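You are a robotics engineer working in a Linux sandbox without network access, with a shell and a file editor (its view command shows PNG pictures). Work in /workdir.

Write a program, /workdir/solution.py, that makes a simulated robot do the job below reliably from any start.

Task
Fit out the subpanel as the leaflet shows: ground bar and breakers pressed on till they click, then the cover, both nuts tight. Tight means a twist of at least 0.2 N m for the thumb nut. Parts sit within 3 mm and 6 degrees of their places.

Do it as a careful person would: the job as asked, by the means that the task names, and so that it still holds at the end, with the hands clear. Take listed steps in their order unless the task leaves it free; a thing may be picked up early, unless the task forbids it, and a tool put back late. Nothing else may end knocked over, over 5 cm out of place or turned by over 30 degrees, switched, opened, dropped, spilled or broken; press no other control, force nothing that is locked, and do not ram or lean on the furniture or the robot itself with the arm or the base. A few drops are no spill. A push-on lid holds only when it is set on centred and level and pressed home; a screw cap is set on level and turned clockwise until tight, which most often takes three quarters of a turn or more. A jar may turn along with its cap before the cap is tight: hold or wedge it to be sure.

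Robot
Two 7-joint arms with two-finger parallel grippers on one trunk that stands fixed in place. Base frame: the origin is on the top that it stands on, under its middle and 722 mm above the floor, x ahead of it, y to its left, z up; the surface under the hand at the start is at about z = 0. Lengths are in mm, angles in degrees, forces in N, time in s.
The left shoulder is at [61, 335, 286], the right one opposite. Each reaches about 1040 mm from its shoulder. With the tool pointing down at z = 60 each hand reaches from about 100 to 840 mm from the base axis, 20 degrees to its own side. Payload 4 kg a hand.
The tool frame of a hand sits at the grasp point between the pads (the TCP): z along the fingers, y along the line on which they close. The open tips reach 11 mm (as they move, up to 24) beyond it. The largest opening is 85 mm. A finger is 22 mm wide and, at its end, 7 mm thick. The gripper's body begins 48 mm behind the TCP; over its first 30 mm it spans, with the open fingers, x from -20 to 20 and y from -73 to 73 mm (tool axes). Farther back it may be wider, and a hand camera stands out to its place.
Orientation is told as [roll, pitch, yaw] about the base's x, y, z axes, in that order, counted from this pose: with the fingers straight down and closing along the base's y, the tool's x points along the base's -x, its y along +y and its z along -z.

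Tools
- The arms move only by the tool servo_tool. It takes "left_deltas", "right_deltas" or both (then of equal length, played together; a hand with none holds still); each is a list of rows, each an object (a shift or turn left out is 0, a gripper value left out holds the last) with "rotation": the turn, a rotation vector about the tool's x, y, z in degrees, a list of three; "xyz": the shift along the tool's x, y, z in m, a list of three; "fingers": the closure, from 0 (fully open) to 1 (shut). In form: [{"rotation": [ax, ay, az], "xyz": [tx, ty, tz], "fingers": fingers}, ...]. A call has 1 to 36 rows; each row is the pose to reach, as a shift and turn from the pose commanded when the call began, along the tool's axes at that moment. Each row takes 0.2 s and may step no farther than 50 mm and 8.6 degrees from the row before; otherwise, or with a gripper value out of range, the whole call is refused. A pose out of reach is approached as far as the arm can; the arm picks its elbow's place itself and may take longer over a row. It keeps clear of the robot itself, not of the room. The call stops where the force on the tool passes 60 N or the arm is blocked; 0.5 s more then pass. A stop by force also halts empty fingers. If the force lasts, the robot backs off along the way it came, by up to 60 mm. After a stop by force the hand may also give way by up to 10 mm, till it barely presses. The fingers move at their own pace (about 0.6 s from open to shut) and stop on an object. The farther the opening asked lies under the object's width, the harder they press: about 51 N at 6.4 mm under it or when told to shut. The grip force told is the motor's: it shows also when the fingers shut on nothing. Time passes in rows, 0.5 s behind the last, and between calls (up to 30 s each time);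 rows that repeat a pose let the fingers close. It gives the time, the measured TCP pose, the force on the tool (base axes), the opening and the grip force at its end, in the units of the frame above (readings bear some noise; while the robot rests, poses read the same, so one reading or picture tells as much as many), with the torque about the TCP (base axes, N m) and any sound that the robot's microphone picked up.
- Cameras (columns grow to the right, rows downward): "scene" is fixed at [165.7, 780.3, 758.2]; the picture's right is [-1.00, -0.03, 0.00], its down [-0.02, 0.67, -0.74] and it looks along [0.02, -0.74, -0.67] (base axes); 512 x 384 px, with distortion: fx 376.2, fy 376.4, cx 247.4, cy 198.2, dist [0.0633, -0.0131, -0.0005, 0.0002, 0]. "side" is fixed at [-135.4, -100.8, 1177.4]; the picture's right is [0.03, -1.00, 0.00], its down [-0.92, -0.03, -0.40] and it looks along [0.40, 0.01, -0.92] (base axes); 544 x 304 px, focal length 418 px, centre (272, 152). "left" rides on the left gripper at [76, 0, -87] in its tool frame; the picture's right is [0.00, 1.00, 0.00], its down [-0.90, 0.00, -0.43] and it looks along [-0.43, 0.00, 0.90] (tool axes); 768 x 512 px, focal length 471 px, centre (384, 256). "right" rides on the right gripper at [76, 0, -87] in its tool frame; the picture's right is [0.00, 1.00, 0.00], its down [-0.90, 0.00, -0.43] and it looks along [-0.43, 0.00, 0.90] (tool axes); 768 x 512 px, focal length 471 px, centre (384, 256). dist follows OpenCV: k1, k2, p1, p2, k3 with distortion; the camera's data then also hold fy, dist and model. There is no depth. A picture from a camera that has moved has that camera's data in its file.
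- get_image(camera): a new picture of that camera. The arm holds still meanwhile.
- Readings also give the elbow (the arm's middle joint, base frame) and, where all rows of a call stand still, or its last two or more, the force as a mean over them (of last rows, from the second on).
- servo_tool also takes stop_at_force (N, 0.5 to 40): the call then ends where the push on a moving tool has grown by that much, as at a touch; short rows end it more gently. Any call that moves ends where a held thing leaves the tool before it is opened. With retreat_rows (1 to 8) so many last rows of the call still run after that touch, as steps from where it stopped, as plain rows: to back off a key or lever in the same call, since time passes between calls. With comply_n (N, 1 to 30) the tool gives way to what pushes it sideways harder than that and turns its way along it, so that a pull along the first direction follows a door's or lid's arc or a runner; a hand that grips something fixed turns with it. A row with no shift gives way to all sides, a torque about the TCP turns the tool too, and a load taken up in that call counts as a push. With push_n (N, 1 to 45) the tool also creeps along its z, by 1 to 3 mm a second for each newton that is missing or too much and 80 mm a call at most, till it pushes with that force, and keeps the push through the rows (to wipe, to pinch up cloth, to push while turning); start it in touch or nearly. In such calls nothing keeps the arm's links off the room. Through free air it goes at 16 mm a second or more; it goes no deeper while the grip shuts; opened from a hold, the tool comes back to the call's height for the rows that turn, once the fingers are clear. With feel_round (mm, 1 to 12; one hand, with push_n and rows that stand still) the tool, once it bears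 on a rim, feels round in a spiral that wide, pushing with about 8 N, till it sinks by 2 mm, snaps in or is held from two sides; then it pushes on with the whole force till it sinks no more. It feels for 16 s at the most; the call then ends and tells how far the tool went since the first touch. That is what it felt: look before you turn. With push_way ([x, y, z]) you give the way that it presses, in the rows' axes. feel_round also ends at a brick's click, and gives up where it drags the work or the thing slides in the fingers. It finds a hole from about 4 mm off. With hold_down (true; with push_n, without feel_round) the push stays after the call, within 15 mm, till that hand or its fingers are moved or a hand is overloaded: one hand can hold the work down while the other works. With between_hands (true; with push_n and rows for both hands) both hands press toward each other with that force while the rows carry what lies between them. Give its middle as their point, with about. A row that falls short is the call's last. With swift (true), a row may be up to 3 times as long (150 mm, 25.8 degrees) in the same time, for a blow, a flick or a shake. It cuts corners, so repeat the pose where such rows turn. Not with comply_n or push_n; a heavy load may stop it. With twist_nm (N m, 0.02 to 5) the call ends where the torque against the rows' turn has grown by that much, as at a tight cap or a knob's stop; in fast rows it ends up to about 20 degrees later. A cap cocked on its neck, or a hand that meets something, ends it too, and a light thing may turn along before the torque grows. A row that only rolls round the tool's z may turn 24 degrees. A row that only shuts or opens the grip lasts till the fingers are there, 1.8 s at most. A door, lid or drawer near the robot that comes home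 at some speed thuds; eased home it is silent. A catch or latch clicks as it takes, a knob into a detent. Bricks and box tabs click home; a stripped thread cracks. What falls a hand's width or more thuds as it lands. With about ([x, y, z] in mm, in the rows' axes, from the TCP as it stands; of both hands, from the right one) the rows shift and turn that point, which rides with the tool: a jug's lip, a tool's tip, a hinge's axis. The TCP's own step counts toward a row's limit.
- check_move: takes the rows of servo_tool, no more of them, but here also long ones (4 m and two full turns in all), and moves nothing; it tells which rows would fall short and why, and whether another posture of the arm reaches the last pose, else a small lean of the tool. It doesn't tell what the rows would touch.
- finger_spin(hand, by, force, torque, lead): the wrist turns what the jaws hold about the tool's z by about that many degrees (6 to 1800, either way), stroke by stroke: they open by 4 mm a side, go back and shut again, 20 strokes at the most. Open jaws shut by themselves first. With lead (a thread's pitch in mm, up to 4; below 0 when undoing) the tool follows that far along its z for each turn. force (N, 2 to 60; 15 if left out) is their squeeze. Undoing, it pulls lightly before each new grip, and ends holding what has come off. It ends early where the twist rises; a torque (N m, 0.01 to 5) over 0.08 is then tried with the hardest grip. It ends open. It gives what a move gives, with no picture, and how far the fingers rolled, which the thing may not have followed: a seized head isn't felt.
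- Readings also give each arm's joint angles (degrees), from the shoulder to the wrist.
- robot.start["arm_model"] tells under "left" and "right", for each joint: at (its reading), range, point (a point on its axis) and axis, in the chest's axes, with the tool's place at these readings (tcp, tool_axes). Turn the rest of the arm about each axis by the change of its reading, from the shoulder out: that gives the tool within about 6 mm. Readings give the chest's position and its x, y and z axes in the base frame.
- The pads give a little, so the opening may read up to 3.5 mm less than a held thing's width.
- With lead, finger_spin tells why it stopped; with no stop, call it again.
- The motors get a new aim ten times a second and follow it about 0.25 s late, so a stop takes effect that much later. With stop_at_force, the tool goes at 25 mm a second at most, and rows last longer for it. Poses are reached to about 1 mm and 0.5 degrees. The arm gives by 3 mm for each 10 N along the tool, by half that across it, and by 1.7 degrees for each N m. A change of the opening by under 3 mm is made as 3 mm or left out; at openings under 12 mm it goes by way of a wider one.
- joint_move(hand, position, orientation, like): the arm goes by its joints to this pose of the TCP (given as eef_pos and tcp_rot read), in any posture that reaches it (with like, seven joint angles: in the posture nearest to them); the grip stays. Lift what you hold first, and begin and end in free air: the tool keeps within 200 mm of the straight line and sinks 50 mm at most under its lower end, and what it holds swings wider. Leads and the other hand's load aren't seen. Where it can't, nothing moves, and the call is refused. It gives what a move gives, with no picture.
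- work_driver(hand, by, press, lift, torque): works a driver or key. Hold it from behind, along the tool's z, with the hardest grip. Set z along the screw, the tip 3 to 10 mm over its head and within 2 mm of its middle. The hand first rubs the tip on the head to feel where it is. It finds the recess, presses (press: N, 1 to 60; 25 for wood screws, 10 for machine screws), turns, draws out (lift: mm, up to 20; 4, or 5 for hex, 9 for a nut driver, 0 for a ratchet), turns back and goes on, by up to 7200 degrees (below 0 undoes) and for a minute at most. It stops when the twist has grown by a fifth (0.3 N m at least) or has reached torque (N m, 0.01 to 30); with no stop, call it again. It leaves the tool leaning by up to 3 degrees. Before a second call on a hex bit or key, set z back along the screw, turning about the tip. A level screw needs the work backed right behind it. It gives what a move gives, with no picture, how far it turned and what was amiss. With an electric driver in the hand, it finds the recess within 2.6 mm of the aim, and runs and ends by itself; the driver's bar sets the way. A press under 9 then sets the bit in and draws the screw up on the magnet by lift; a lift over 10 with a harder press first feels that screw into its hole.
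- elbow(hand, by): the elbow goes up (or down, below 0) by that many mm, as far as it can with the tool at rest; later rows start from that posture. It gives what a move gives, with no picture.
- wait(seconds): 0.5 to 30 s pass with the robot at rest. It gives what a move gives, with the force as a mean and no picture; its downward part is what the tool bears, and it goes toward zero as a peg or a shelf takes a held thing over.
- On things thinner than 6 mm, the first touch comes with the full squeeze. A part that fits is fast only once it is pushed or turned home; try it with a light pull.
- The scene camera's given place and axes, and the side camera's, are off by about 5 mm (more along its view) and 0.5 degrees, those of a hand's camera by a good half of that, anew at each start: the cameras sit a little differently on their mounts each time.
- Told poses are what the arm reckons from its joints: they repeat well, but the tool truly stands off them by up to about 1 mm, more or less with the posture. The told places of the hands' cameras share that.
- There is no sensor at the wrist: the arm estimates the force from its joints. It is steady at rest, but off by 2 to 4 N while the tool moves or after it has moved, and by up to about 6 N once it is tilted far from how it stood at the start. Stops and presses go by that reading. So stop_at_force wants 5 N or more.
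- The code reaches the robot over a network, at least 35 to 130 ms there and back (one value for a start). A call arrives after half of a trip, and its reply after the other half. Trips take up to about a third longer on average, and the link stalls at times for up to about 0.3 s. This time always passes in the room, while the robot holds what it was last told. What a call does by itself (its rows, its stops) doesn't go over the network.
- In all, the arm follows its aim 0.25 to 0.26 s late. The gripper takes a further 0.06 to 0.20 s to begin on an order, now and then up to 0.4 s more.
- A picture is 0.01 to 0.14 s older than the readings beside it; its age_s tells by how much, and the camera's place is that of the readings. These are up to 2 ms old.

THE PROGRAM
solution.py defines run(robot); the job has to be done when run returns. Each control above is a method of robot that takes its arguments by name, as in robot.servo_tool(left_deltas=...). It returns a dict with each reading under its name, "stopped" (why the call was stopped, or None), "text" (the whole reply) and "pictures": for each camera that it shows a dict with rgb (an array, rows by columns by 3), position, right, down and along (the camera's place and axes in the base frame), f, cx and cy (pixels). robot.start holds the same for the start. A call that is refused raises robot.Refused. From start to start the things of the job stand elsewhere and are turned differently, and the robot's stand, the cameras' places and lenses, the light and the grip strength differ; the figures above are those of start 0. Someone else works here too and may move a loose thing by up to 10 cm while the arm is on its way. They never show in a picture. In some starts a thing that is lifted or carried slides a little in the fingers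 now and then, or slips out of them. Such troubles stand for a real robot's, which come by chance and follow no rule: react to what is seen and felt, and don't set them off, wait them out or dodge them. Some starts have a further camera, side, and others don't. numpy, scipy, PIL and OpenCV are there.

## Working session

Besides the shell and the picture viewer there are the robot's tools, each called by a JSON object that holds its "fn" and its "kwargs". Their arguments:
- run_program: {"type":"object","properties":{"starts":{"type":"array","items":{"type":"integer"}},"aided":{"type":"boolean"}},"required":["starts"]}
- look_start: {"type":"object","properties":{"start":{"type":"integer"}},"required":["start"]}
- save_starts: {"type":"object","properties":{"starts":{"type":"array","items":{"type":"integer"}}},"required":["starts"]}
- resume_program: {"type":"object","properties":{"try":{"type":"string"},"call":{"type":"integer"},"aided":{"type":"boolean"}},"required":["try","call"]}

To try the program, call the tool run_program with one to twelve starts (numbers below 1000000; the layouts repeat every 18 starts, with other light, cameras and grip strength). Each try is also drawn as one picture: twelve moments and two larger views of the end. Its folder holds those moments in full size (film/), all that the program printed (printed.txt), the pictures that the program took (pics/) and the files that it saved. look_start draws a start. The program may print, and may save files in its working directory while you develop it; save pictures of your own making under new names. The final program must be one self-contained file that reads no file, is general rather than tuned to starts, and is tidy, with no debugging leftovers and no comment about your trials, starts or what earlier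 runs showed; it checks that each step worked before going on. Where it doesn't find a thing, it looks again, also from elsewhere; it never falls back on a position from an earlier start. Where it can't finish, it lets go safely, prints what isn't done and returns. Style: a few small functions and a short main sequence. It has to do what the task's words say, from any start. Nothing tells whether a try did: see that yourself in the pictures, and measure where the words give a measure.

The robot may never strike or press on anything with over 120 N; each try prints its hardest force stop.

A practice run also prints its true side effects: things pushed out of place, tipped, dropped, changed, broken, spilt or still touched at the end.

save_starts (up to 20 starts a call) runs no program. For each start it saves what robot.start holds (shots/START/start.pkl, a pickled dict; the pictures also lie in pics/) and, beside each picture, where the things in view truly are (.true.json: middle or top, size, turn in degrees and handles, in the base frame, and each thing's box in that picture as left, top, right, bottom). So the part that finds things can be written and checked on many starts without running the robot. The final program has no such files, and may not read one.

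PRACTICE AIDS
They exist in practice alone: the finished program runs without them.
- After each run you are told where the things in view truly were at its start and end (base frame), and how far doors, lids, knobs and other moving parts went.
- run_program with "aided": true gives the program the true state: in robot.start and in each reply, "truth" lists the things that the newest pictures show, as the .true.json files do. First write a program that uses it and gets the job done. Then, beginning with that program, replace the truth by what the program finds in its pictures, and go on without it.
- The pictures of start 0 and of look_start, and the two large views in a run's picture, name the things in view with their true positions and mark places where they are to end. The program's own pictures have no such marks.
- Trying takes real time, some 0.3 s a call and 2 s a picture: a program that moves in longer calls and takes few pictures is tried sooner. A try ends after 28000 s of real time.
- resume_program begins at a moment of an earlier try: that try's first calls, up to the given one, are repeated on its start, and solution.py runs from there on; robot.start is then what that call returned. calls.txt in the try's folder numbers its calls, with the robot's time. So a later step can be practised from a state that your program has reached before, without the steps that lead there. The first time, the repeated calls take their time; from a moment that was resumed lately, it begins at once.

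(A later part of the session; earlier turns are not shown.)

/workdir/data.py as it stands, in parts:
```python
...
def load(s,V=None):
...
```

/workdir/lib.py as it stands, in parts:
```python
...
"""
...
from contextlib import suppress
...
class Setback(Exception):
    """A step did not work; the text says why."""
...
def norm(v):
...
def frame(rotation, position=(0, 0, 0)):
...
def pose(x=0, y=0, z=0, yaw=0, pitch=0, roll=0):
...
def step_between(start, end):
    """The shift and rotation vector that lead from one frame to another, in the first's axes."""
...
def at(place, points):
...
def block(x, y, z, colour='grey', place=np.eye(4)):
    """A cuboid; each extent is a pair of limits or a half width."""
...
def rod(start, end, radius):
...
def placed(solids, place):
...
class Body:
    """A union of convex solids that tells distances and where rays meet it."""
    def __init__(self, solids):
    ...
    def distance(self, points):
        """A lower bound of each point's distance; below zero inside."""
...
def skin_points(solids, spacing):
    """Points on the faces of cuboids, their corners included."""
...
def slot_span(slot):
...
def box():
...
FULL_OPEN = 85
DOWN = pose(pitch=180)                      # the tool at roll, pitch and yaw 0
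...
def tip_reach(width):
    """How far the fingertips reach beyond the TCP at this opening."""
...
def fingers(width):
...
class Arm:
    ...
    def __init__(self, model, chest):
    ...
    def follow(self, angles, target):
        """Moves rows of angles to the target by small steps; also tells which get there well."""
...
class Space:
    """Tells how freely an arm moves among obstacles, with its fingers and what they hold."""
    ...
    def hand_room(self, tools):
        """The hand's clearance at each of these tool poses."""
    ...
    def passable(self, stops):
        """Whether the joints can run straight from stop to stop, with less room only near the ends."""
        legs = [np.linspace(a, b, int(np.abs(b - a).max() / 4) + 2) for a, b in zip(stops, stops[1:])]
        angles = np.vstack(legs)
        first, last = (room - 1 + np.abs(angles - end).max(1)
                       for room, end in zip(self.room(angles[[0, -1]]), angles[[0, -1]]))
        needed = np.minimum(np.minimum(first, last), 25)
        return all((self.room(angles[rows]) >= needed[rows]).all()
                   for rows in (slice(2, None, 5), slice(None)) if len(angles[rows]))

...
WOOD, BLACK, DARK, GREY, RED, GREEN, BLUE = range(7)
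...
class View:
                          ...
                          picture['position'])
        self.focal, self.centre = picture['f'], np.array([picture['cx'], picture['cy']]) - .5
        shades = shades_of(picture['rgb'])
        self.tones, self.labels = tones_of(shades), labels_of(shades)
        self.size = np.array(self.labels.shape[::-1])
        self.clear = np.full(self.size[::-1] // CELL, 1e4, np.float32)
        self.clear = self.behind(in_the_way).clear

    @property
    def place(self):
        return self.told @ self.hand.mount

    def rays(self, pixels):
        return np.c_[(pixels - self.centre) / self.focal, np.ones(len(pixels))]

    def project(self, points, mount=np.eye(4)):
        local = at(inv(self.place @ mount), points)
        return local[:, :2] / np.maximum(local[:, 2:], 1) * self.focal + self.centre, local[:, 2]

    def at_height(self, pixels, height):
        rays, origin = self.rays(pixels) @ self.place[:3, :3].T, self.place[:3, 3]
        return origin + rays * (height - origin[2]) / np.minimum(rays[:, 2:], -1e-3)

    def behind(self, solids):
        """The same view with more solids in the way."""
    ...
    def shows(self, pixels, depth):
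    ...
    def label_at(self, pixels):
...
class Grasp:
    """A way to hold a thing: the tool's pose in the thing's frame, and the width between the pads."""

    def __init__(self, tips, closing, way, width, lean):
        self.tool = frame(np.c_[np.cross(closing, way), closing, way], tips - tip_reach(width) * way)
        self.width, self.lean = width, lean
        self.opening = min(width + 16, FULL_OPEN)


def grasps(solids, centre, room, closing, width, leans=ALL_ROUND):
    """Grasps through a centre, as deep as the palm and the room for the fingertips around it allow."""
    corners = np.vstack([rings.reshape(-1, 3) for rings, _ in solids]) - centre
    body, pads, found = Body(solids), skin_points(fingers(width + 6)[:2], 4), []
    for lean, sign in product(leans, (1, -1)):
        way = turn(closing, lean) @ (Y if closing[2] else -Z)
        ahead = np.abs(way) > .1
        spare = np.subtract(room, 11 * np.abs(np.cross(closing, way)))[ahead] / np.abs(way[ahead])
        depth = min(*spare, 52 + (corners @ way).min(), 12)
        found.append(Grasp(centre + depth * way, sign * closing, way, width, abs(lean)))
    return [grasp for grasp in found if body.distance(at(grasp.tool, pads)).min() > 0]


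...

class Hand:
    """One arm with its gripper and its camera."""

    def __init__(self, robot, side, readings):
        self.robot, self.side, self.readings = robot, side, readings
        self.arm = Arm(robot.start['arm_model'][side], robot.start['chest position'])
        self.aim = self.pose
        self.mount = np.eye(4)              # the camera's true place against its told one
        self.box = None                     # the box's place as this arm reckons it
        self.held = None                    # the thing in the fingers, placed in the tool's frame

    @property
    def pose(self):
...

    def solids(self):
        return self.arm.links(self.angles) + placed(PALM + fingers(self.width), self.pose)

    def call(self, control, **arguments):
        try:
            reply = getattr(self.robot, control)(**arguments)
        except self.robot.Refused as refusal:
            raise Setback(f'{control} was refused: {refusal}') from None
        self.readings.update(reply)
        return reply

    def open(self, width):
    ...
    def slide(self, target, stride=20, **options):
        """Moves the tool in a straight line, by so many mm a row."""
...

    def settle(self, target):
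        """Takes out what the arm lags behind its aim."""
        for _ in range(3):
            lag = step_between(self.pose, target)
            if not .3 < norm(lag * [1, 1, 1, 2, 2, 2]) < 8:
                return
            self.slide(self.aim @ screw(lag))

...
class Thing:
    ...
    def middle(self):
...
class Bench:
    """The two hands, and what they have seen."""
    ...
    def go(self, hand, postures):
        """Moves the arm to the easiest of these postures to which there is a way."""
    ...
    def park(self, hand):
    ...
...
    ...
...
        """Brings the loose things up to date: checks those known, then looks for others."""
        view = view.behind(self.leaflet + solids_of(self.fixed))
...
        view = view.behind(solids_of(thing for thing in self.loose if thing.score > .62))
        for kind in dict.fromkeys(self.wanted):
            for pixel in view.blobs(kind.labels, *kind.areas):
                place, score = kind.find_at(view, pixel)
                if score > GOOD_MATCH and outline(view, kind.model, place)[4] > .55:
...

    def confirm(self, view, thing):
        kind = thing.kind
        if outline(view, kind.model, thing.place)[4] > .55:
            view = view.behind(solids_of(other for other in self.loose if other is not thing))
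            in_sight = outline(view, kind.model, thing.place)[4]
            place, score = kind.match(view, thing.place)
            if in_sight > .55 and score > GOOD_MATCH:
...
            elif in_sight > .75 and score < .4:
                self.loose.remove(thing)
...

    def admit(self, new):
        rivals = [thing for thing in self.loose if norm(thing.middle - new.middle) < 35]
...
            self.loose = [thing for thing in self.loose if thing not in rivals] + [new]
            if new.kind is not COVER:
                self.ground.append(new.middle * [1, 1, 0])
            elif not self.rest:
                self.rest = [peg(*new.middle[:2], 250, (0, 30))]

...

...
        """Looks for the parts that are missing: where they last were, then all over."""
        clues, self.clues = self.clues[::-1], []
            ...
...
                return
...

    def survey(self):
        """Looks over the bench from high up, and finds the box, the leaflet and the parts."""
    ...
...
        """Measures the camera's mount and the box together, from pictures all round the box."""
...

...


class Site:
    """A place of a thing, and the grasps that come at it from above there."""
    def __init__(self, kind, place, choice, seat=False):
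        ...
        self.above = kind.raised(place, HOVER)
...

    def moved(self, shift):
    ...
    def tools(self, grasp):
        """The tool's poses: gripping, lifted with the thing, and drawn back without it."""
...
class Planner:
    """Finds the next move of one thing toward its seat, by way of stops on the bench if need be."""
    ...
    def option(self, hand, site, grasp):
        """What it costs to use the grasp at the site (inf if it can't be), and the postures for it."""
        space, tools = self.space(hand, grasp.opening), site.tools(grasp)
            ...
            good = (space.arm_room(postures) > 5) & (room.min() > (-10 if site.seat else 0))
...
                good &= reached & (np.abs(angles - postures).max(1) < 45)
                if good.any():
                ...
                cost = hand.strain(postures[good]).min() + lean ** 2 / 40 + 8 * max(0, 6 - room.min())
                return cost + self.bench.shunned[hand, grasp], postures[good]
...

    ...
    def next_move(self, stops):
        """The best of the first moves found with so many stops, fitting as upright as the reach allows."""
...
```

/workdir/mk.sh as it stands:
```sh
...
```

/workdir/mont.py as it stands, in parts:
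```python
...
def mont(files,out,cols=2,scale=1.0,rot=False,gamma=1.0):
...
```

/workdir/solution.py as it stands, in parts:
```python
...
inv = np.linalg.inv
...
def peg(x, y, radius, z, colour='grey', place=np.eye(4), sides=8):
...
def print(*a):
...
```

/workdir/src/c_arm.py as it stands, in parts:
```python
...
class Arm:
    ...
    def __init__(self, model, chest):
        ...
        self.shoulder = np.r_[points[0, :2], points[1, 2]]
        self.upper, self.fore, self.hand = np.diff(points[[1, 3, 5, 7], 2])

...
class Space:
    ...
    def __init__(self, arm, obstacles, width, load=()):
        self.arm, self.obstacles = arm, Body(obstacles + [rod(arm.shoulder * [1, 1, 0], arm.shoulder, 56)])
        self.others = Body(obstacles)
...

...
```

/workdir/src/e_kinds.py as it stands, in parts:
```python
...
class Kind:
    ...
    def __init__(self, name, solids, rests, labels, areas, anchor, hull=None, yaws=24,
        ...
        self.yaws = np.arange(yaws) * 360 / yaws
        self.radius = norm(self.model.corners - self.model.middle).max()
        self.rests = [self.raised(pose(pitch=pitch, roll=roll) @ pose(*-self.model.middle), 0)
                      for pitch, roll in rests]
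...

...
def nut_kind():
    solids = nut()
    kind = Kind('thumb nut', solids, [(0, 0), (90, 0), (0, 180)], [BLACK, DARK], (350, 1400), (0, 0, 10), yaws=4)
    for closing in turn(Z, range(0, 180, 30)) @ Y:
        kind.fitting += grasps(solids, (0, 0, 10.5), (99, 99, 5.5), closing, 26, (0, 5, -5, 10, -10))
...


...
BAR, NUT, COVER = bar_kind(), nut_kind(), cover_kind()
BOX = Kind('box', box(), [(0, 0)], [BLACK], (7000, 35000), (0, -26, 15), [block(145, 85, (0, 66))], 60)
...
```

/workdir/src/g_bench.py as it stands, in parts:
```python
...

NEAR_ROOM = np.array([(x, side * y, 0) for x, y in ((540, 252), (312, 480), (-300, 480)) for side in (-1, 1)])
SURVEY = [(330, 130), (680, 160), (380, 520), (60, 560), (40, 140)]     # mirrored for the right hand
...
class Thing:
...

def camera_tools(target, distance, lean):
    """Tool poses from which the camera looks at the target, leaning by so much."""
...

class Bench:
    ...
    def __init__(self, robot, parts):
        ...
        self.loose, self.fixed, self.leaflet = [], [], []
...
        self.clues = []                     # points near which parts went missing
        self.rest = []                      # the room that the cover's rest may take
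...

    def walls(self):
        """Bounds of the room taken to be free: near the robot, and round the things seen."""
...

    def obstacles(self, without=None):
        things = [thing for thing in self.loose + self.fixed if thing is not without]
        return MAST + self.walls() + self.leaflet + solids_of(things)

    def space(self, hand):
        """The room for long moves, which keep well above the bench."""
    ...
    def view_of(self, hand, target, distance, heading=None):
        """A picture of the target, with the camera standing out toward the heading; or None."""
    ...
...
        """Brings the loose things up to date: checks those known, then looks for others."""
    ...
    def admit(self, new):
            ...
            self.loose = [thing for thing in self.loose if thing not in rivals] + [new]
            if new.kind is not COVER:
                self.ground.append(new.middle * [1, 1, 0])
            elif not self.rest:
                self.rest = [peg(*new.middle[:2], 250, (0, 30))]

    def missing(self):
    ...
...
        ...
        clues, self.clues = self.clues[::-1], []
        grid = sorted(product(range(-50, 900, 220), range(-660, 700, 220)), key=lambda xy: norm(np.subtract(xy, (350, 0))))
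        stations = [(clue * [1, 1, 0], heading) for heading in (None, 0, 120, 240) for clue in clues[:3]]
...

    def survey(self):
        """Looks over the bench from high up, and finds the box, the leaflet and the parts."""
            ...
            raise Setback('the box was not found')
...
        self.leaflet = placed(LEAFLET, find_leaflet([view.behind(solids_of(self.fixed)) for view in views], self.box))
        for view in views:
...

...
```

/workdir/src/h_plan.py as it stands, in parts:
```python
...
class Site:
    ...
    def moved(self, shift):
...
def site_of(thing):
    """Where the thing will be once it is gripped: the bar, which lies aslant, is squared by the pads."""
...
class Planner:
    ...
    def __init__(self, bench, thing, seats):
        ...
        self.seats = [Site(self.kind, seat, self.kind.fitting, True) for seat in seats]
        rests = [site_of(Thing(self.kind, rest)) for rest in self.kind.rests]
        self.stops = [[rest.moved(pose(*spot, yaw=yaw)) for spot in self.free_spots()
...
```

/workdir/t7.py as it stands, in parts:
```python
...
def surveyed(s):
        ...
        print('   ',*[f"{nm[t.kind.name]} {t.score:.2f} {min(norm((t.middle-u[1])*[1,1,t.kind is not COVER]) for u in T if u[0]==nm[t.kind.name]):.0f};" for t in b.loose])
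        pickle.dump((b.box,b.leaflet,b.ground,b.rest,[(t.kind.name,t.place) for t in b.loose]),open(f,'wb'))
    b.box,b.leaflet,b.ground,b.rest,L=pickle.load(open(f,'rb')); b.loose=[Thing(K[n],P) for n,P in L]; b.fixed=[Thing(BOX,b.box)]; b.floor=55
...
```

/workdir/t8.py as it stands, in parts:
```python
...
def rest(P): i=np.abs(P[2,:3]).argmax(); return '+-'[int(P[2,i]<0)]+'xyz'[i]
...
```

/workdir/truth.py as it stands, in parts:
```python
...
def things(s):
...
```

```bash
cd /workdir; cat >> src/e_kinds.py <<'E'


def find_top(views):
    """Corners of an area that is surely bench: the hull of the largest patch that all views show as wood."""
    grid = np.stack(np.meshgrid(np.arange(-300, 1200, 6), np.arange(-1000, 1000, 6), [0.]), 3)[:, :, 0]
    wood, other = False, False
    for view in views:
        pixels, depth = view.project(grid.reshape(-1, 3))
        shown, woody = view.shows(pixels, depth) & (depth < 900), view.label_at(pixels) == WOOD
        wood, other = wood | shown & woody, other | shown & ~woody
    mask = cv2.erode((wood & ~other).reshape(grid.shape[:2]).astype(np.uint8), np.ones((3, 3)))
    _, patches, stats, _ = cv2.connectedComponentsWithStats(mask)
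    largest = patches == 1 + stats[1:, cv2.CC_STAT_AREA].argmax()
    return list(cv2.convexHull(np.float32(grid[largest][:, :2]))[:, 0])
E
sh mk.sh; cat > t10.py <<'E'
from t7 import *
from mont import mont
ims=[]
for s in range(18):
    V=load(s); H=np.array(find_top(V))
    g=np.stack(np.meshgrid(np.arange(-300,1400,6),np.arange(-1100,1000,6),[0.]),3)[:,:,0]; im=np.zeros((g.size//3,3),np.uint8); best=np.full(len(im),1e4)
    for v in V:
        px,d=v.project(g.reshape(-1,3)); m=v.shows(px,d)&(d<best); p=px[m].astype(int); im[m]=v.rgb[p[:,1],p[:,0],::-1]; best[m]=d[m]
    im=im.reshape(*g.shape[:2],3).copy(); cv2.polylines(im,[((H-[-300,-1100])/6).astype(np.int32)],True,(255,255,0),2); ims.append(im[::-1])
mont(ims,'v/m.png',6)
E
python3 t10.py
```

```text
(no output)
```

View /workdir/v/m.png

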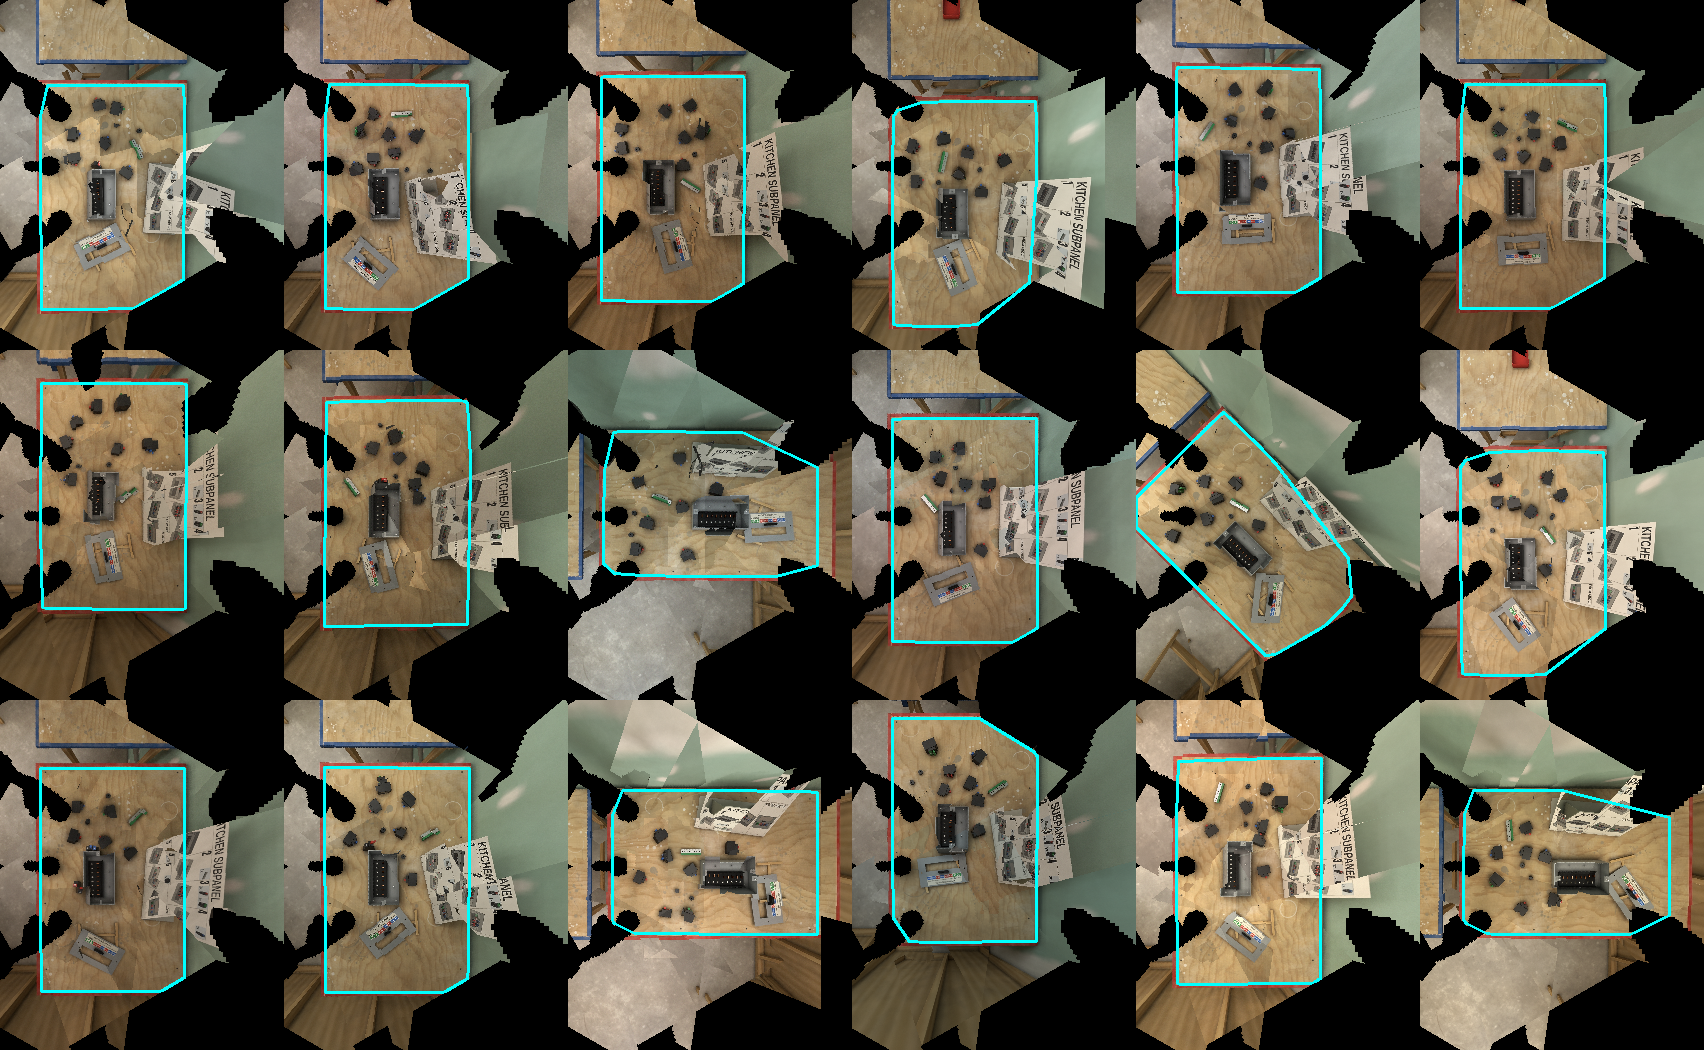

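```bash
cd /workdir; python3 - <<'E'
p='/workdir/src/e_kinds.py'; s=open(p).read()
s=s.replace("return list(cv2.convexHull(np.float32(grid[largest][:, :2]))[:, 0])","return cv2.convexHull(np.float32(grid[largest][:, :2]))[:, 0]")
open(p,'w').write(s)
p='/workdir/src/g_bench.py'; s=open(p).read()
a=s.index("    def walls"); b=s.index("    def obstacles")
s=s[:a]+s[b:]
s=s.replace("self.walls()","self.walls")
s=s.replace("NEAR_ROOM = np.array([(x, side * y, 0) for","NEAR_ROOM = np.array([(x, side * y) for")
s=s.replace('''def camera_tools(''','''def walls_round(points, yaws):
    """Walls, facing these ways, round points on the bench."""
    return [block(((points @ pose(yaw=yaw)[:2, 0]).max(), 3000), 3000, 3000, place=pose(yaw=yaw)) for yaw in yaws]


def camera_tools(''')
s=s.replace("        self.ground = []                    # points at which parts have lain\n","        self.top = None                     # corners of the bench top\n        self.walls = walls_round(NEAR_ROOM, range(0, 360, 45))\n")
s=s.replace('''            if new.kind is not COVER:
                self.ground.append(new.middle * [1, 1, 0])
            elif not self.rest:
''','''            if new.kind is COVER and not self.rest:
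''')
s=s.replace('''        self.fixed.append(Thing(BOX, self.box))
''','''        self.fixed.append(Thing(BOX, self.box))
        self.top = find_top(views)
        yaw = np.degrees(np.arctan2(self.box[1, 0], self.box[0, 0]))
        self.walls = walls_round(np.vstack([NEAR_ROOM, self.top]), yaw + np.arange(0, 360, 90))
''')
s=s.replace("            if Body(self.walls).distance(np.array(target, float)) > -100:","            if cv2.pointPolygonTest(self.top, np.float32(target[:2]).tolist(), True) > -50:")
open(p,'w').write(s)
p='/workdir/src/h_plan.py'; s=open(p).read()
a=s.index("        rests = [site_of"); b=s.index("    def space(")
s=s[:a]+'''        self.around = Body(bench.obstacles(thing) + bench.rest + [hand.arm.foot for hand in bench.hands])
        self.stops = [self.stops_for(rest) for rest in self.kind.rests]
        self.space, self.option, self.solvable = map(cache, (self.space, self.option, self.solvable))

    def stops_for(self, rest):
        """Free places on the bench at which the thing can rest this way up, the handiest first."""
        site, skin = site_of(Thing(self.kind, rest)), at(rest, self.kind.skin)
        radius = norm(skin[:, :2]).max()
        spots = self.bench.spots(radius + 40)
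        room = self.around.distance(spots) - radius
        reach = np.array([norm((spots - hand.arm.shoulder)[:, :2]) for hand in self.bench.hands])
        rank = np.abs(reach - 450).clip(80).sum(0) / 2 + norm(spots - self.thing.middle) / 5 - 3 * room.clip(None, 80)
        chosen = []
        for spot in spots[np.argsort(rank)[:300]]:
            if len(chosen) < 8 and all(norm(spot - other) > 100 for other in chosen):
                chosen.append(spot)
        shifts = [pose(x, y, yaw=yaw) for x, y, _ in chosen for yaw in (0, 90, 180, 270, 45, 135, 225, 315)]
        return [site.moved(shift) for shift in shifts if self.around.distance(at(shift, skin)).min() > 20]

'''+s[b:]
open(p,'w').write(s)
p='/workdir/src/g_bench.py'; s=open(p).read()
s=s.replace('''    def obstacles(''','''    def spots(self, margin, spacing=30):
        """A grid of points on the bench top, so far from its edges."""
        grid = product(range(-90, 1000, spacing), range(-810, 900, spacing))
        return np.array([(x, y, 8.) for x, y in grid if cv2.pointPolygonTest(self.top, (x, y), True) > margin])

    def obstacles(''')
a=s.index("        grid = sorted(product"); b=s.index("    def survey")
s=s[:a]+'''        stations = [(clue, heading) for heading in (None, 0, 120, 240) for clue in clues[:3]]
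        stations += [(spot, None) for spot in sorted(self.spots(0, 230), key=lambda spot: norm(spot - self.box[:3, 3]))]
        for target, heading in stations:
            if not self.missing():
                return
            for hand in sorted(self.hands, key=lambda hand: abs(norm(hand.arm.shoulder - target) - 500)):
                if view := self.view_of(hand, target, 400, heading):
                    self.recognise(view)
                    break

'''+s[b:]
open(p,'w').write(s)
p='/workdir/src/c_arm.py'; s=open(p).read()
s=s.replace("        self.upper, self.fore,","        self.foot = rod(self.shoulder * [1, 1, 0], self.shoulder, 56)\n        self.upper, self.fore,")
s=s.replace("Body(obstacles + [rod(arm.shoulder * [1, 1, 0], arm.shoulder, 56)])","Body(obstacles + [arm.foot])")
open(p,'w').write(s)
p='/workdir/src/e_kinds.py'; s=open(p).read()
s=s.replace("        self.radius = norm(self.model.corners - self.model.middle).max()\n","        self.skin = skin_points(self.hull, 30)\n")
s=s.replace("(350, 1400), (0, 0, 10), yaws=4)","(350, 1400), (0, 0, 10),\n                [block(13, 13, (0, 17))], 4)")
open(p,'w').write(s)
p='/workdir/t7.py'; s=open(p).read()
s=s.replace("b.ground,","b.top,b.walls,")
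open(p,'w').write(s)
E
sh mk.sh; rm /tmp/sv*.pkl; (python3 t7.py 0 1 2 3 4 5 6 7 8 |grep -c survey; python3 t8.py 0 2 8 10 1 3 4 5 7) >/tmp/o1 2>&1 &  (python3 t7.py 9 10 11 12 13 14 15 16 17|grep -c survey; python3 t8.py 14 17 15 6 9 11 12 13 16) > /tmp/o2 2>&1; wait; cat /tmp/o1 /tmp/o2 | sed 's/l72+x[0-9/]* [lr]42+z0.0/ok/g; s/r72+x[0-9/]* [lr]42+z0.0/ok/g'
```

```text
Still running in the background as job /tmp/bash_jobs.1000/64064ff2ea5b (pid 3218).
```

```bash
cd /workdir; cat > src/i_job.py <<'E'

# ---------------------------------------------------------------- handling a part

NUDGES = [(0, 0), (0, 0), (1.2, 0), (-1.2, 0), (0, 1.2), (0, -1.2)]


def look_at_held(bench, hand):
    """Measures how the thing sits in the fingers, in which it can slide and swing."""
    view, held, tool = bench.picture(hand), hand.held, hand.pose
    model, slips = held.kind.model, (3, .7, 3, 1, 5, 1)
    fits = [fit([view], model, tool @ held.place, slips, tool, (14, 8, 4, 3))]
    if fits[0][1] < .6:
        fits += [fit([view], model, tool @ pose(x, 0, z, pitch=swing) @ held.place, slips, tool, (20, 12, 6, 3))
                 for x, z, swing in product((-5, 0, 5), (0, 7), (-12, 0, 12))]
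    place, met, _ = max(fits, key=lambda found: found[1])
    if met < .35:
        raise Setback(f'the {held.kind.name} cannot be made out in the fingers')
    held.place = inv(tool) @ place


def pick(bench, hand, thing, grasp, postures):
    """Takes the thing after a last look from above it, and lifts it."""
    planned, kind = thing.place, thing.kind
    bench.park(bench.other(hand))
    bench.go(hand, postures)
    hand.open(grasp.opening)
    seen = bench.recognise(bench.picture(hand))
    if thing not in seen or norm(step_between(planned, thing.place)) > 20:
        raise Setback(f'the {kind.name} does not lie as expected')
    gripping, lifted, back = tools = site_of(thing).tools(grasp)
    if Space(hand.arm, bench.obstacles(thing), grasp.opening).hand_room(tools).min() < -2:
        raise Setback(f'there is no room to take the {kind.name} this way')
    hand.reach(back)
    hand.reach(gripping, stride=5, stop_at_force=10)
    hand.settle(gripping)
    hand.open(0)
    if abs(hand.width - grasp.width) > 4.5:
        hand.open(grasp.opening)
        raise Setback(f'the fingers missed the {kind.name}')
    bench.loose.remove(thing)
    hand.held = Thing(kind, inv(hand.pose) @ site_of(thing).place)
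    hand.reach(lifted, stride=12)
    look_at_held(bench, hand)


def lower(hand, place, pauses=()):
    """Lowers the held thing to the place, till it bears; returns how far above it it stopped."""
    tool = place @ inv(hand.held.place)
    hand.reach(pose(z=hand.pose[2, 3] - tool[2, 3]) @ tool)
    height = hand.aim[2, 3] - tool[2, 3]
    for pause in [pause for pause in pauses if pause < height] + [-3]:
        if hand.slide(pose(z=pause - height) @ hand.aim, stride=4 if pause > 0 else 2, stop_at_force=8)['stopped']:
            break
        height = pause
        if pause > 0:
            hand.settle(pose(z=pause) @ tool)
    hand.check_hold()
    return hand.pose[2, 3] - tool[2, 3]


def let_go(hand, spare):
    """Opens the fingers by so much and draws the hand up; returns the thing as it was left."""
    thing, tool = Thing(hand.held.kind, hand.pose @ hand.held.place), hand.pose
    hand.slide(pose(z=tool[2, 3] - hand.aim[2, 3]) @ hand.aim)
    hand.open(hand.width + spare)
    hand.held = None
    hand.slide(tool @ pose(z=-25), stride=8)
    hand.rise()
    return thing


def set_down(bench, hand, site):
    """Sets the held thing on the bench."""
    look_at_held(bench, hand)
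    if lower(hand, site.place, (12,)) > 5:
        bench.rest.append(peg(*site.place[:2, 3], 60, (0, 30)))
        raise Setback('something is in the way on the bench')
    thing = let_go(hand, 16)
    thing.place = site.place
    bench.loose.append(thing)


def insert(bench, hand, seat, proud):
    """Brings the held part down onto its seat, or to so many mm above it; tries again if it catches."""
    start = hand.pose
    hand.clicked = False
    for nudge in NUDGES:
        look_at_held(bench, hand)
        if lower(hand, seat @ pose(*nudge), (52, 19)) < proud:
            return
        hand.reach(pose(z=start[2, 3] - hand.aim[2, 3]) @ hand.aim)
    raise Setback(f'the {hand.held.kind.name} does not go into its place')


def press_home(bench, hand, seat):
    insert(bench, hand, seat, 5)
    for _ in range(10):
        if hand.clicked or hand.force[2] > 48:
            break
        hand.slide(pose(z=-2.5) @ hand.aim, stride=1.5)
    if not hand.clicked:
        raise Setback(f'the {hand.held.kind.name} did not click')
    hand.slide(pose(z=hand.pose[2, 3] - hand.aim[2, 3]) @ hand.aim)
    let_go(hand, 8)


def lay_on(bench, hand, seat):
    insert(bench, hand, seat, 2)
    let_go(hand, 16)


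def screw_on(bench, hand, seat):
    insert(bench, hand, seat, 8)
    held, hand.held = hand.held, None
    for _ in range(6):
        stopped = hand.call('finger_spin', hand=hand.side, by=720, force=15, torque=.3, lead=1)['stopped']
        hand.aim = hand.pose
        if stopped:
            break
    proud = (hand.pose @ held.place)[2, 3] - seat[2, 3]
    hand.rise()
    if 'rose to the torque' not in (stopped or '') or proud > 2.5:
        raise Setback(f'the thumb nut did not come tight: {stopped}')


# ---------------------------------------------------------------- the job

STEPS = ([(BAR, [pose(0, 50, 2.5, yaw) for yaw in (0, 180)], press_home)]
         + [(BREAKERS[colour], [pose(np.mean(slot_span(slot)), -26, 16)], press_home)
            for slot, colour in SLOT_COLOURS.items()]
         + [(COVER, [pose(z=66)], lay_on)]
         + [(NUT, [pose(side * STUD_X, 0, 68)], screw_on) for side in (-1, 1)])


def choose(bench, kind, seats):
    """The planner of the handiest part of this kind, and its next move."""
    planners = [Planner(bench, thing, [bench.box @ seat for seat in seats])
                for thing in bench.loose if thing.kind is kind]
    for stops in range(4):
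        for planner in sorted(planners, key=lambda planner: norm(planner.thing.middle - bench.box[:3, 3]), reverse=True):
            if move := planner.next_move(stops):
                return planner, move
    raise Setback(f'no {kind.name} can be reached' if planners else f'no {kind.name} is to be seen')


def advance(bench, kind, seats, fasten):
    """Takes a part one move on toward its seat; tells whether it is now fitted."""
    bench.search(everywhere=all(thing.kind is not kind for thing in bench.loose))
    planner, (_, hand, grasp, site, end) = choose(bench, kind, seats)
    bench.shunned[hand, grasp] += 60
    pick(bench, hand, planner.thing, grasp, planner.option(hand, site, grasp)[1][2])
    cost, postures = planner.option(hand, end, hand.grasp(grasp))
    if cost == np.inf:
        raise Setback(f'the {kind.name} sits askew in the fingers')
    bench.go(hand, postures[1])
    if end.seat:
        seat = hand.box @ inv(bench.box) @ end.place
        fasten(bench, hand, seat)
        bench.fixed.append(Thing(kind, seat))
        bench.wanted.remove(kind)
    else:
        set_down(bench, hand, end)
    bench.shunned[hand, grasp] -= 60
    return end.seat


def put_aside(bench, hand):
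    """Sets the held thing down wherever it can rest."""
    planner = Planner(bench, Thing(hand.held.kind, hand.pose @ hand.held.place), [])
    grasp = hand.grasp(hand.held.kind.fitting[0])
    sites = [site for sites in planner.stops for site in sites if comes_from_above(site.place, grasp)]
    for site in sites:
        cost, postures = planner.option(hand, site, grasp)
        if cost < np.inf:
            bench.go(hand, postures[1])
            return set_down(bench, hand, site)
    raise Setback(f'there is no place to put the {hand.held.kind.name} down')


def recover(bench):
    """Gets both hands empty and up in free air."""
    for hand in bench.hands * 3:
        with suppress(Setback):
            hand.call('wait', seconds=1)
            if hand.held and hand.width < 4:
                bench.clues.append(hand.pose[:3, 3] * [1, 1, 0])
                hand.held = None
            hand.rise()
            if hand.held:
                put_aside(bench, hand)


def install(bench, kind, seats, fasten):
    for _ in range(12):
        try:
            if advance(bench, kind, seats, fasten):
                return
        except Setback as setback:
            print(f'Setback: {setback}.')
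            recover(bench)
    raise Setback(f'the {kind.name} could not be fitted')


def run(robot):
    bench = Bench(robot, [kind for kind, _, _ in STEPS])
    try:
        bench.survey()
        for hand in bench.hands:
            bench.calibrate(hand)
        bench.search(everywhere=True)
        for step in STEPS:
            install(bench, *step)
        print('The subpanel is fitted out.')
    except Setback as setback:
        recover(bench)
        print(f'Stopped: {setback}. Not fitted: {", ".join(kind.name for kind in bench.wanted)}.')
E
cat /tmp/o1 /tmp/o2 | sed 's/l72+x[0-9/]* [lr]42+z0.0/ok/g; s/r72+x[0-9/]* [lr]42+z0.0/ok/g'
```

```text
9
0 41s 20 moves grou: l32+y45/45[6s] l12+x30/60 l12+z0/0 | 40 A: ok | 20 A: l48+x15/15[11s] ok | 20 A: r48+x15/15[7s] ok | 20 A: absent | 15 A: ok | 15 A: ok | 15 A: ok | cove: r12+z0/0 | thum: l26+z0/0 | thum: l26+z0/0
2 42s 24 moves grou: r32+y30/60[9s] l12+x45/45 r12+z0/0 | 40 A: ok | 20 A: ok | 20 A: ok | 20 A: l48+x15/15 ok | 15 A: ok | 15 A: r48+x0/0[5s] ok | 15 A: r72+x15/15 ok | cove: r12+z3/0 | thum: l26+z0/0 | thum: r26+z0/0 l26+z0/0
8 43s 25 moves grou: r32+y45/45 l12-x45/45 l12+z0/0 | 40 A: ok | 20 A: ok | 20 A: ok | 20 A: ok | 15 A: l72+x0/0[8s] ok | 15 A: r72+x0/0 ok | 15 A: r48+x15/15 ok | cove: r12+z39/40 l12+z0/0 | thum: l26+z0/0 | thum: r26+z30/30 l26+z5/5
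10 33s 25 moves grou: r32+y45/45[5s] r12-x45/45 r12+z0/0 | 40 A: ok | 20 A: ok | 20 A: r72+x0/0 ok | 20 A: l72+x15/15 ok | 15 A: ok | 15 A: r48+x0/0 ok | 15 A: l72+x15/15 ok | cove: r12+z4/0 | thum: l26+z0/0 | thum: l26+z10/10 r26+z0/0
1 50s 24 moves grou: l32+y45/45 l12-x30/60 l12+z0/0 | 40 A: ok | 20 A: ok | 20 A: l72+x0/0[17s] ok | 20 A: r72+x0/0 ok | 15 A: ok | 15 A: ok | 15 A: l48+x0/0 ok | cove: r12+z3/0 | thum: r26+z0/0 | thum: l26+z30/30 l26+z0/0
3 28s 20 moves grou: r32+y30/60[7s] l12+x30/60 l12+z0/0 | 40 A: ok | 20 A: ok | 20 A: ok | 20 A: ok | 15 A: ok | 15 A: r72+x30/60 l42+z8/8 | 15 A: ok | cove: r12+z4/0 | thum: r26+z0/0 | thum: r26+z0/0
4 47s 23 moves grou: r32+y30/60[7s] l12+x45/45 l12+z0/0 | 40 A: ok | 20 A: l72+x45/45[5s] l42+z0/0 | 20 A: ok | 20 A: ok | 15 A: l48+x15/15[7s] ok | 15 A: l72+x15/15[5s] ok | 15 A: l48+x15/15 ok | cove: r12+z2/0 | thum: l26+z0/0 | thum: r26+z0/0
5 40s 23 moves grou: l32+y45/45[7s] l12+x30/60 l12+z0/0 | 40 A: ok | 20 A: ok | 20 A: ok | 20 A: r72+x0/0 ok | 15 A: ok | 15 A: l72+x15/15[5s] ok | 15 A: r72+x0/0 ok | cove: r12+z2/0 | thum: r26+z0/0 | thum: r26+z0/0
7 32s 20 moves grou: l32+y30/60[6s] l12-x30/60 l12+z0/0 | 40 A: ok | 20 A: ok | 20 A: r48+x15/15[9s] ok | 20 A: absent | 15 A: ok | 15 A: ok | 15 A: l72+x0/0 ok | cove: l12+z0/0 | thum: r26+z0/0 | thum: l26+z0/0
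9
14 33s 24 moves grou: r32+y30/60[8s] l12+x30/60 r12+z0/0 | 40 A: ok | 20 A: ok | 20 A: ok | 20 A: l48+x0/0 ok | 15 A: ok | 15 A: l48+x0/0 ok | 15 A: r72+x0/0 r72+x30/60 r42+z8/8 | cove: r59+z30/30 r12+z0/0 | thum: r26+z0/0 | thum: r26+z10/10
17 42s 25 moves grou: l32+y45/45[8s] l12+x45/45 l12+z0/0 | 40 A: l72+x0/0 ok | 20 A: ok | 20 A: ok | 20 A: r48+x15/15 ok | 15 A: ok | 15 A: l48+x0/0[7s] ok | 15 A: r72+x0/0 r72+x30/60 r42+z8/8 | cove: r59+z40/40 l12+z0/0 | thum: r26+z0/0 | thum: r26+z10/10
15 43s 24 moves grou: l32+y45/45 l12-x30/60 r12+z0/0 | 40 A: ok | 20 A: ok | 20 A: r48+x15/15[11s] ok | 20 A: l48+x15/15 ok | 15 A: ok | 15 A: ok | 15 A: ok | cove: l12+z0/0 | thum: l26+z15/15 l26+z0/0 | thum: l26+z15/15 l26+z0/0
6 89s 24 moves grou: l32+y30/60[14s] r12+x30/60 r12+z0/0 | 40 A: l72+x0/0 ok | 20 A: l72+x45/45[5s] l42+z0/0 | 20 A: ok | 20 A: ok | 15 A: ok | 15 A: l72+x0/0[22s] ok | 15 A: r48+x0/0[25s] ok | cove: l12+z3/0 | thum: r26+z0/0 | thum: r26+z15/15 l26+z0/0
9 95s 25 moves grou: l32+y15/15[15s] l32+y45/45[11s] l12+x30/60 l12+z0/0 | 40 A: ok | 20 A: l72+x45/45[5s] l42+z0/0 | 20 A: ok | 20 A: l72+x15/15 ok | 15 A: l72+x0/0[23s] ok | 15 A: l48+x15/15[17s] ok | 15 A: l72+x15/15 ok | cove: r12+z8/0 | thum: r26+z0/0 | thum: r26+z0/0
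11 32s 20 moves grou: l32+y45/45[6s] r12-x30/60 l12+z0/0 | 40 A: ok | 20 A: l72+x30/60[6s] l42+z0/0 | 20 A: ok | 20 A: ok | 15 A: ok | 15 A: r72+x30/60 l42+z8/8 | 15 A: l72+x30/60 l42+z8/8 | cove: r12+z4/0 | thum: r26+z0/0 | thum: r26+z0/0
12 23s 18 moves grou: l32+y45/45 l12-x30/60 l12+z0/0 | 40 A: ok | 20 A: l42+z0/0 | 20 A: ok | 20 A: ok | 15 A: ok | 15 A: l72+x15/15 ok | 15 A: absent | cove: r12+z4/0 | thum: r26+z0/0 | thum: l26+z0/0
13 43s 22 moves grou: l32+y30/60[13s] l12-x45/45 l12+z0/0 | 40 A: l48+x15/15 ok | 20 A: r42+z0/0 | 20 A: l72+x0/0[6s] ok | 20 A: l72+x15/15 ok | 15 A: ok | 15 A: ok | 15 A: ok | cove: r12+z0/0 | thum: r26+z0/0 | thum: l26+z0/0
```

```bash
cd /workdir; ls runs/009_start0/pics | head -12; python3 - <<'E'
def sub(p,*pairs):
    p='/workdir/src/'+p; s=open(p).read()
    for a,b in pairs:
        assert a in s,(p,a); s=s.replace(a,b)
    open(p,'w').write(s)
sub('c_arm.py',("np.abs(b - a).max() / 4) + 2","np.abs(b - a).max() / 2.5) + 2"),("slice(2, None, 5)","slice(3, None, 7)"))
sub('a_geometry.py',("from collections import Counter","import re\nfrom collections import Counter"))
sub('f_hand.py',("placed in the tool's frame\n","placed in the tool's frame\n        self.clicked = False\n"),
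("    def solids(self):",'''    @property
    def push(self):
        return self.readings[self.side + '_contact_force'][2]

    def grasp(self):
        """The grasp as it truly is."""
        return Grasp(inv(self.held.place), self.width)

    def solids(self):'''),
("        self.readings.update(reply)\n","        self.readings.update(reply)\n        self.clicked |= bool(re.search('heard.*(snap|click)', reply['text']))\n"),
("    def settle(",'''    def rise(self):
        """Goes straight up till the fingers and what they hold are clear of the bench's things."""
        solids = placed(fingers(self.width) + (self.held.solids() if self.held else []), self.pose)
        lowest = min(rings[..., 2].min() for rings, _ in solids)
        if lowest < HOVER - 5:
            self.slide(pose(z=HOVER - lowest) @ self.pose, stride=10)

    def settle('''),
("class Hand:","HOVER = 105                                 # height of a carried thing's underside\n\n\nclass Hand:"))
sub('e_kinds.py',('''    def __init__(self, tips, closing, way, width, lean):
        self.tool = frame(np.c_[np.cross(closing, way), closing, way], tips - tip_reach(width) * way)
        self.width, self.lean = width, lean
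        self.opening = min(width + 16, FULL_OPEN)
''','''    def __init__(self, tool, width, lean=0):
        self.tool, self.width, self.lean = tool, width, lean
        self.opening = min(width + 16, FULL_OPEN)

    def suits(self, place):
        """Whether it comes from above, with the pads side by side, at a thing in this place."""
        _, closing, way = place[2, :3] @ self.tool[:3, :3]
        return way < -.47 and abs(closing) < .2
'''),
("        found.append(Grasp(centre + depth * way, sign * closing, way, width, abs(lean)))\n",
"        axes = np.c_[sign * np.cross(closing, way), sign * closing, way]\n        found.append(Grasp(frame(axes, centre + (depth - tip_reach(width)) * way), width, abs(lean)))\n"))
sub('h_plan.py',("HOVER = 105                                 # height of a carried thing's underside\n\n\n",""),
('''        self.grasps = [grasp for grasp in choice
                       if place[2, :3] @ grasp.tool[:3, 2] < -.47 and abs(place[2, :3] @ grasp.tool[:3, 1]) < .2]
''','''        self.grasps = [grasp for grasp in choice if grasp.suits(place)]
'''),
('''            for tool in tools[1:]:
                angles, reached = hand.arm.follow(postures, tool)
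''','''            ends = []
            for tool in tools[1:]:
                angles, reached = hand.arm.follow(postures, tool)
                ends.append(angles)
'''),
("hand, grasp], postures[good]\n        return np.inf, None","hand, grasp], ends[0][good], ends[1][good]\n        return np.inf, None, None"),
('''(inf if it can't be), and the postures for it."""''','''(or inf), and the postures lifted and drawn back."""'''))
sub('g_bench.py',('''then looks for others."""''','''looks for others, returns those seen."""'''),
('''        for thing in list(self.loose):
            self.confirm(view, thing)
''','''        seen = [thing for thing in list(self.loose) if self.confirm(view, thing)]
'''),
('''                    self.admit(Thing(kind, place, score))
''','''                    self.admit(Thing(kind, place, score))
        return [thing for thing in seen if thing in self.loose]
'''),
('''                thing.place, thing.score = place, score
            elif in_sight''','''                thing.place, thing.score = place, score
                return True
            if in_sight'''),
('''                self.clues.append(thing.middle)
''','''                self.clues.append(thing.middle)
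        return False
'''),
("if all(new.score > thing.score for thing in rivals):","if all(new.score > thing.score + .05 for thing in rivals):"),
("    def search(self):","    def search(self, everywhere):"),
("        stations += [(spot, None) for spot in sorted(self.spots(0, 230), key=lambda spot: norm(spot - self.box[:3, 3]))]\n",
"        if everywhere:\n            spots = sorted(self.spots(0, 230), key=lambda spot: norm(spot - self.box[:3, 3]))\n            stations += [(spot, None) for spot in spots]\n"))
s=open('/workdir/src/i_job.py').read()
a=s.index("def let_go("); b=s.index("def insert(")
s=s[:a]+'''def draw_back(hand, place):
    """Takes the empty hand away from the thing that it has left at this place."""
    site, grasp = Site(hand.held.kind, place, []), hand.grasp()
    hand.held = None
    hand.slide(site.tools(grasp)[2], stride=10)


def let_go(hand, spare):
    hand.slide(pose(z=hand.pose[2, 3] - hand.aim[2, 3]) @ hand.aim)
    place = hand.pose @ hand.held.place
    hand.open(hand.width + spare)
    draw_back(hand, place)


def set_down(bench, hand, place):
    look_at_held(bench, hand)
    if lower(hand, place, (12,)) > 5:
        bench.rest.append(peg(*place[:2, 3], 60, (0, 30)))
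        raise Setback('something is in the way on the bench')
    bench.loose.append(Thing(hand.held.kind, place))
    let_go(hand, 16)


'''+s[b:]
open('/workdir/src/i_job.py','w').write(s)
sub('i_job.py',("    hand.check_hold()\n","    if hand.width < 4:\n        raise Setback(f'the {hand.held.kind.name} slipped out')\n"),
("hand.force[2] > 48","hand.push > 48"),
("    hand.slide(pose(z=hand.pose[2, 3] - hand.aim[2, 3]) @ hand.aim)\n    let_go(hand, 8)","    let_go(hand, 8)"),
("    held, hand.held = hand.held, None\n",""),
('''    proud = (hand.pose @ held.place)[2, 3] - seat[2, 3]
    hand.rise()
    if 'rose to the torque' not in (stopped or '') or proud > 2.5:''','''    place = hand.pose @ hand.held.place
    draw_back(hand, place)
    if 'rose to the torque' not in (stopped or '') or place[2, 3] > seat[2, 3] + 2.5:'''),
(", reverse=True)",")"),
("planner.option(hand, site, grasp)[1][2])","planner.option(hand, site, grasp)[2])"),
('''    cost, postures = planner.option(hand, end, hand.grasp(grasp))
''','''    cost, postures, _ = planner.option(hand, end, hand.grasp())
'''),
("bench.go(hand, postures[1])","bench.go(hand, postures)"),
("set_down(bench, hand, end)","set_down(bench, hand, end.place)"),
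('''    grasp = hand.grasp(hand.held.kind.fitting[0])
    sites = [site for sites in planner.stops for site in sites if comes_from_above(site.place, grasp)]
    for site in sites:
        cost, postures = planner.option(hand, site, grasp)
''','''    grasp = hand.grasp()
    for site in [site for sites in planner.stops for site in sites if grasp.suits(site.place)]:
        cost, postures, _ = planner.option(hand, site, grasp)
'''),
("            return set_down(bench, hand, site)\n","            lower(hand, site.place)\n            bench.clues.append(site.place[:3, 3])\n            return let_go(hand, 16)\n"))
E
cat > src/z_dev.py <<'E'


# ================================================================ DEV HOOKS
import pickle as _pk, time as _tm, traceback as _tb, builtins as _bi
_L = open('log.txt', 'w'); _S = dict(n=0, call=0, t=0, cpu=_tm.process_time())
np.set_printoptions(suppress=True, linewidth=200)
def log(*a):
    _bi.print(f"{_S['t']:6.0f} c{_S['call']}", *[np.round(x, 2).tolist() if isinstance(x, (np.ndarray, float, np.floating)) else x for x in a], file=_L, flush=True)
def print(*a):
    log('PRINT', *a)
    if 'Setback:' not in a[0]: _bi.print(*a, _S['t'])
def _six(P): return np.r_[P[:3, 3], Rotation.from_matrix(P[:3, :3]).as_euler('xyz', degrees=True)].round(1)
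_call = Hand.call
def call(self, control, **k):
    try: r = _call(self, control, **k)
    except Setback as e: log('   REFUSED', self.side, str(e)[:200]); _S['call'] += 1; raise
    _S['t'] = self.readings['time_s']; _S['call'] += 1
    if control != 'get_image':
        extra = [l for l in r['text'].split('\n') if 'heard' in l or 'reach' in l or 'roll' in l]
        log('   ', control[:5], self.side[0], _six(self.pose @ DOWN), 'F', np.array(self.readings[self.side + '_contact_force']), 'w', self.width,
            {a: b for a, b in k.items() if a in ('stop_at_force',)} or '', (r['stopped'] or '')[:170], str(extra)[:300] if extra else '')
    return r
Hand.call = call
_picture = Bench.picture
def picture(self, hand):
    v = _picture(self, hand); _S['n'] += 1
    _pk.dump(dict(side=hand.side, readings={k: x for k, x in hand.readings.items() if k not in ('pictures', 'truth', 'arm_model')}, mount=hand.mount, box=self.box, hbox=hand.box,
                  held=hand.held and (hand.held.kind.name, hand.held.place), leaflet=self.leaflet, loose=[(t.kind.name, t.place, t.score) for t in self.loose],
                  fixed=[(t.kind.name, t.place) for t in self.fixed]), open(f"st{_S['n']:03d}.pkl", 'wb'))
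    log('  pic', _S['n'], hand.side); return v
Bench.picture = picture
_recognise = Bench.recognise
def recognise(self, view):
    old = {t: t.place for t in self.loose}; r = _recognise(self, view)
    log('  seen', *[f'{t.kind.name[:4]} {t.score:.2f} d{norm(step_between(old[t], t.place)[:3]):.1f};' for t in r],
        *[f'NEW {t.kind.name[:4]} {t.score:.2f} {t.middle.round()};' for t in self.loose if t not in old], *[f'GONE {t.kind.name[:4]} {t.middle.round()};' for t in old if t not in self.loose])
    return r
Bench.recognise = recognise
_fit = fit
def fit(*a, **k):
    r = _fit(*a, **k); _S['met'] = max(r[1], _S.get('met', 0)); return r
_calibrate = Bench.calibrate
def calibrate(self, hand):
    _S['met'] = 0; _calibrate(self, hand); log('CALIB', hand.side, _six(hand.box), 'mount', step_between(np.eye(4), hand.mount), _S['met'])
Bench.calibrate = calibrate
_held = look_at_held
def look_at_held(bench, hand):
    old = hand.held.place; _S['met'] = 0
    try: _held(bench, hand)
    finally: log('  HELD', hand.held.kind.name[:4], 'met', _S['met'], 'moved', step_between(np.eye(4), hand.held.place @ inv(old)).round(1))
_choose = choose
def choose(bench, kind, seats):
    t = _tm.process_time(); P, m = r = _choose(bench, kind, seats); c, h, g, a, b = m
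    ln = lambda S: int(np.degrees(np.arccos(min(1, -(S.place @ g.tool)[2, 2]))) + .5)
    log('PLAN', kind.name, h.side, f'w{g.width:.0f} lean {ln(a)}/{ln(b)} cost {c:.0f}', _six(a.place), '->', 'SEAT' if b.seat else '', _six(b.place), f'cpu {_tm.process_time() - t:.0f}'); return r
_lower = lower
def lower(hand, place, *a):
    r = _lower(hand, place, *a); log('  LOWER', hand.held.kind.name[:4], 'gap', r, 'off', step_between(place, hand.pose @ hand.held.place).round(1)); return r
_run = run
def run(robot):
    try: _run(robot)
    except Exception: log(_tb.format_exc()); _bi.print(_tb.format_exc()[-600:])
    log('END cpu', _tm.process_time() - _S['cpu'])
E
cat > build.sh <<'E'
cd /workdir; cat src/[a-i]_*.py > lib.py; if [ "$1" = final ]; then cp lib.py solution.py; else cat lib.py src/z_dev.py $@ > solution.py; fi
E
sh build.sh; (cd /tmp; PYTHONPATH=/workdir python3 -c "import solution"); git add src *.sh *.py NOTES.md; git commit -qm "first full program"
```

```text
000_left.json
000_left.png
000_right.json
000_right.png
000_scene.json
000_scene.png
000_side.json
000_side.png
009_left.json
009_left.png
012_left.json
012_left.pngTraceback (most recent call last):
  File "<string>", line 1, in <module>
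    import solution
  File "/workdir/solution.py", line 13, in <module>
    import cv2
ModuleNotFoundError: No module named 'cv2'
bash: git: command not found
bash: git: command not found
```

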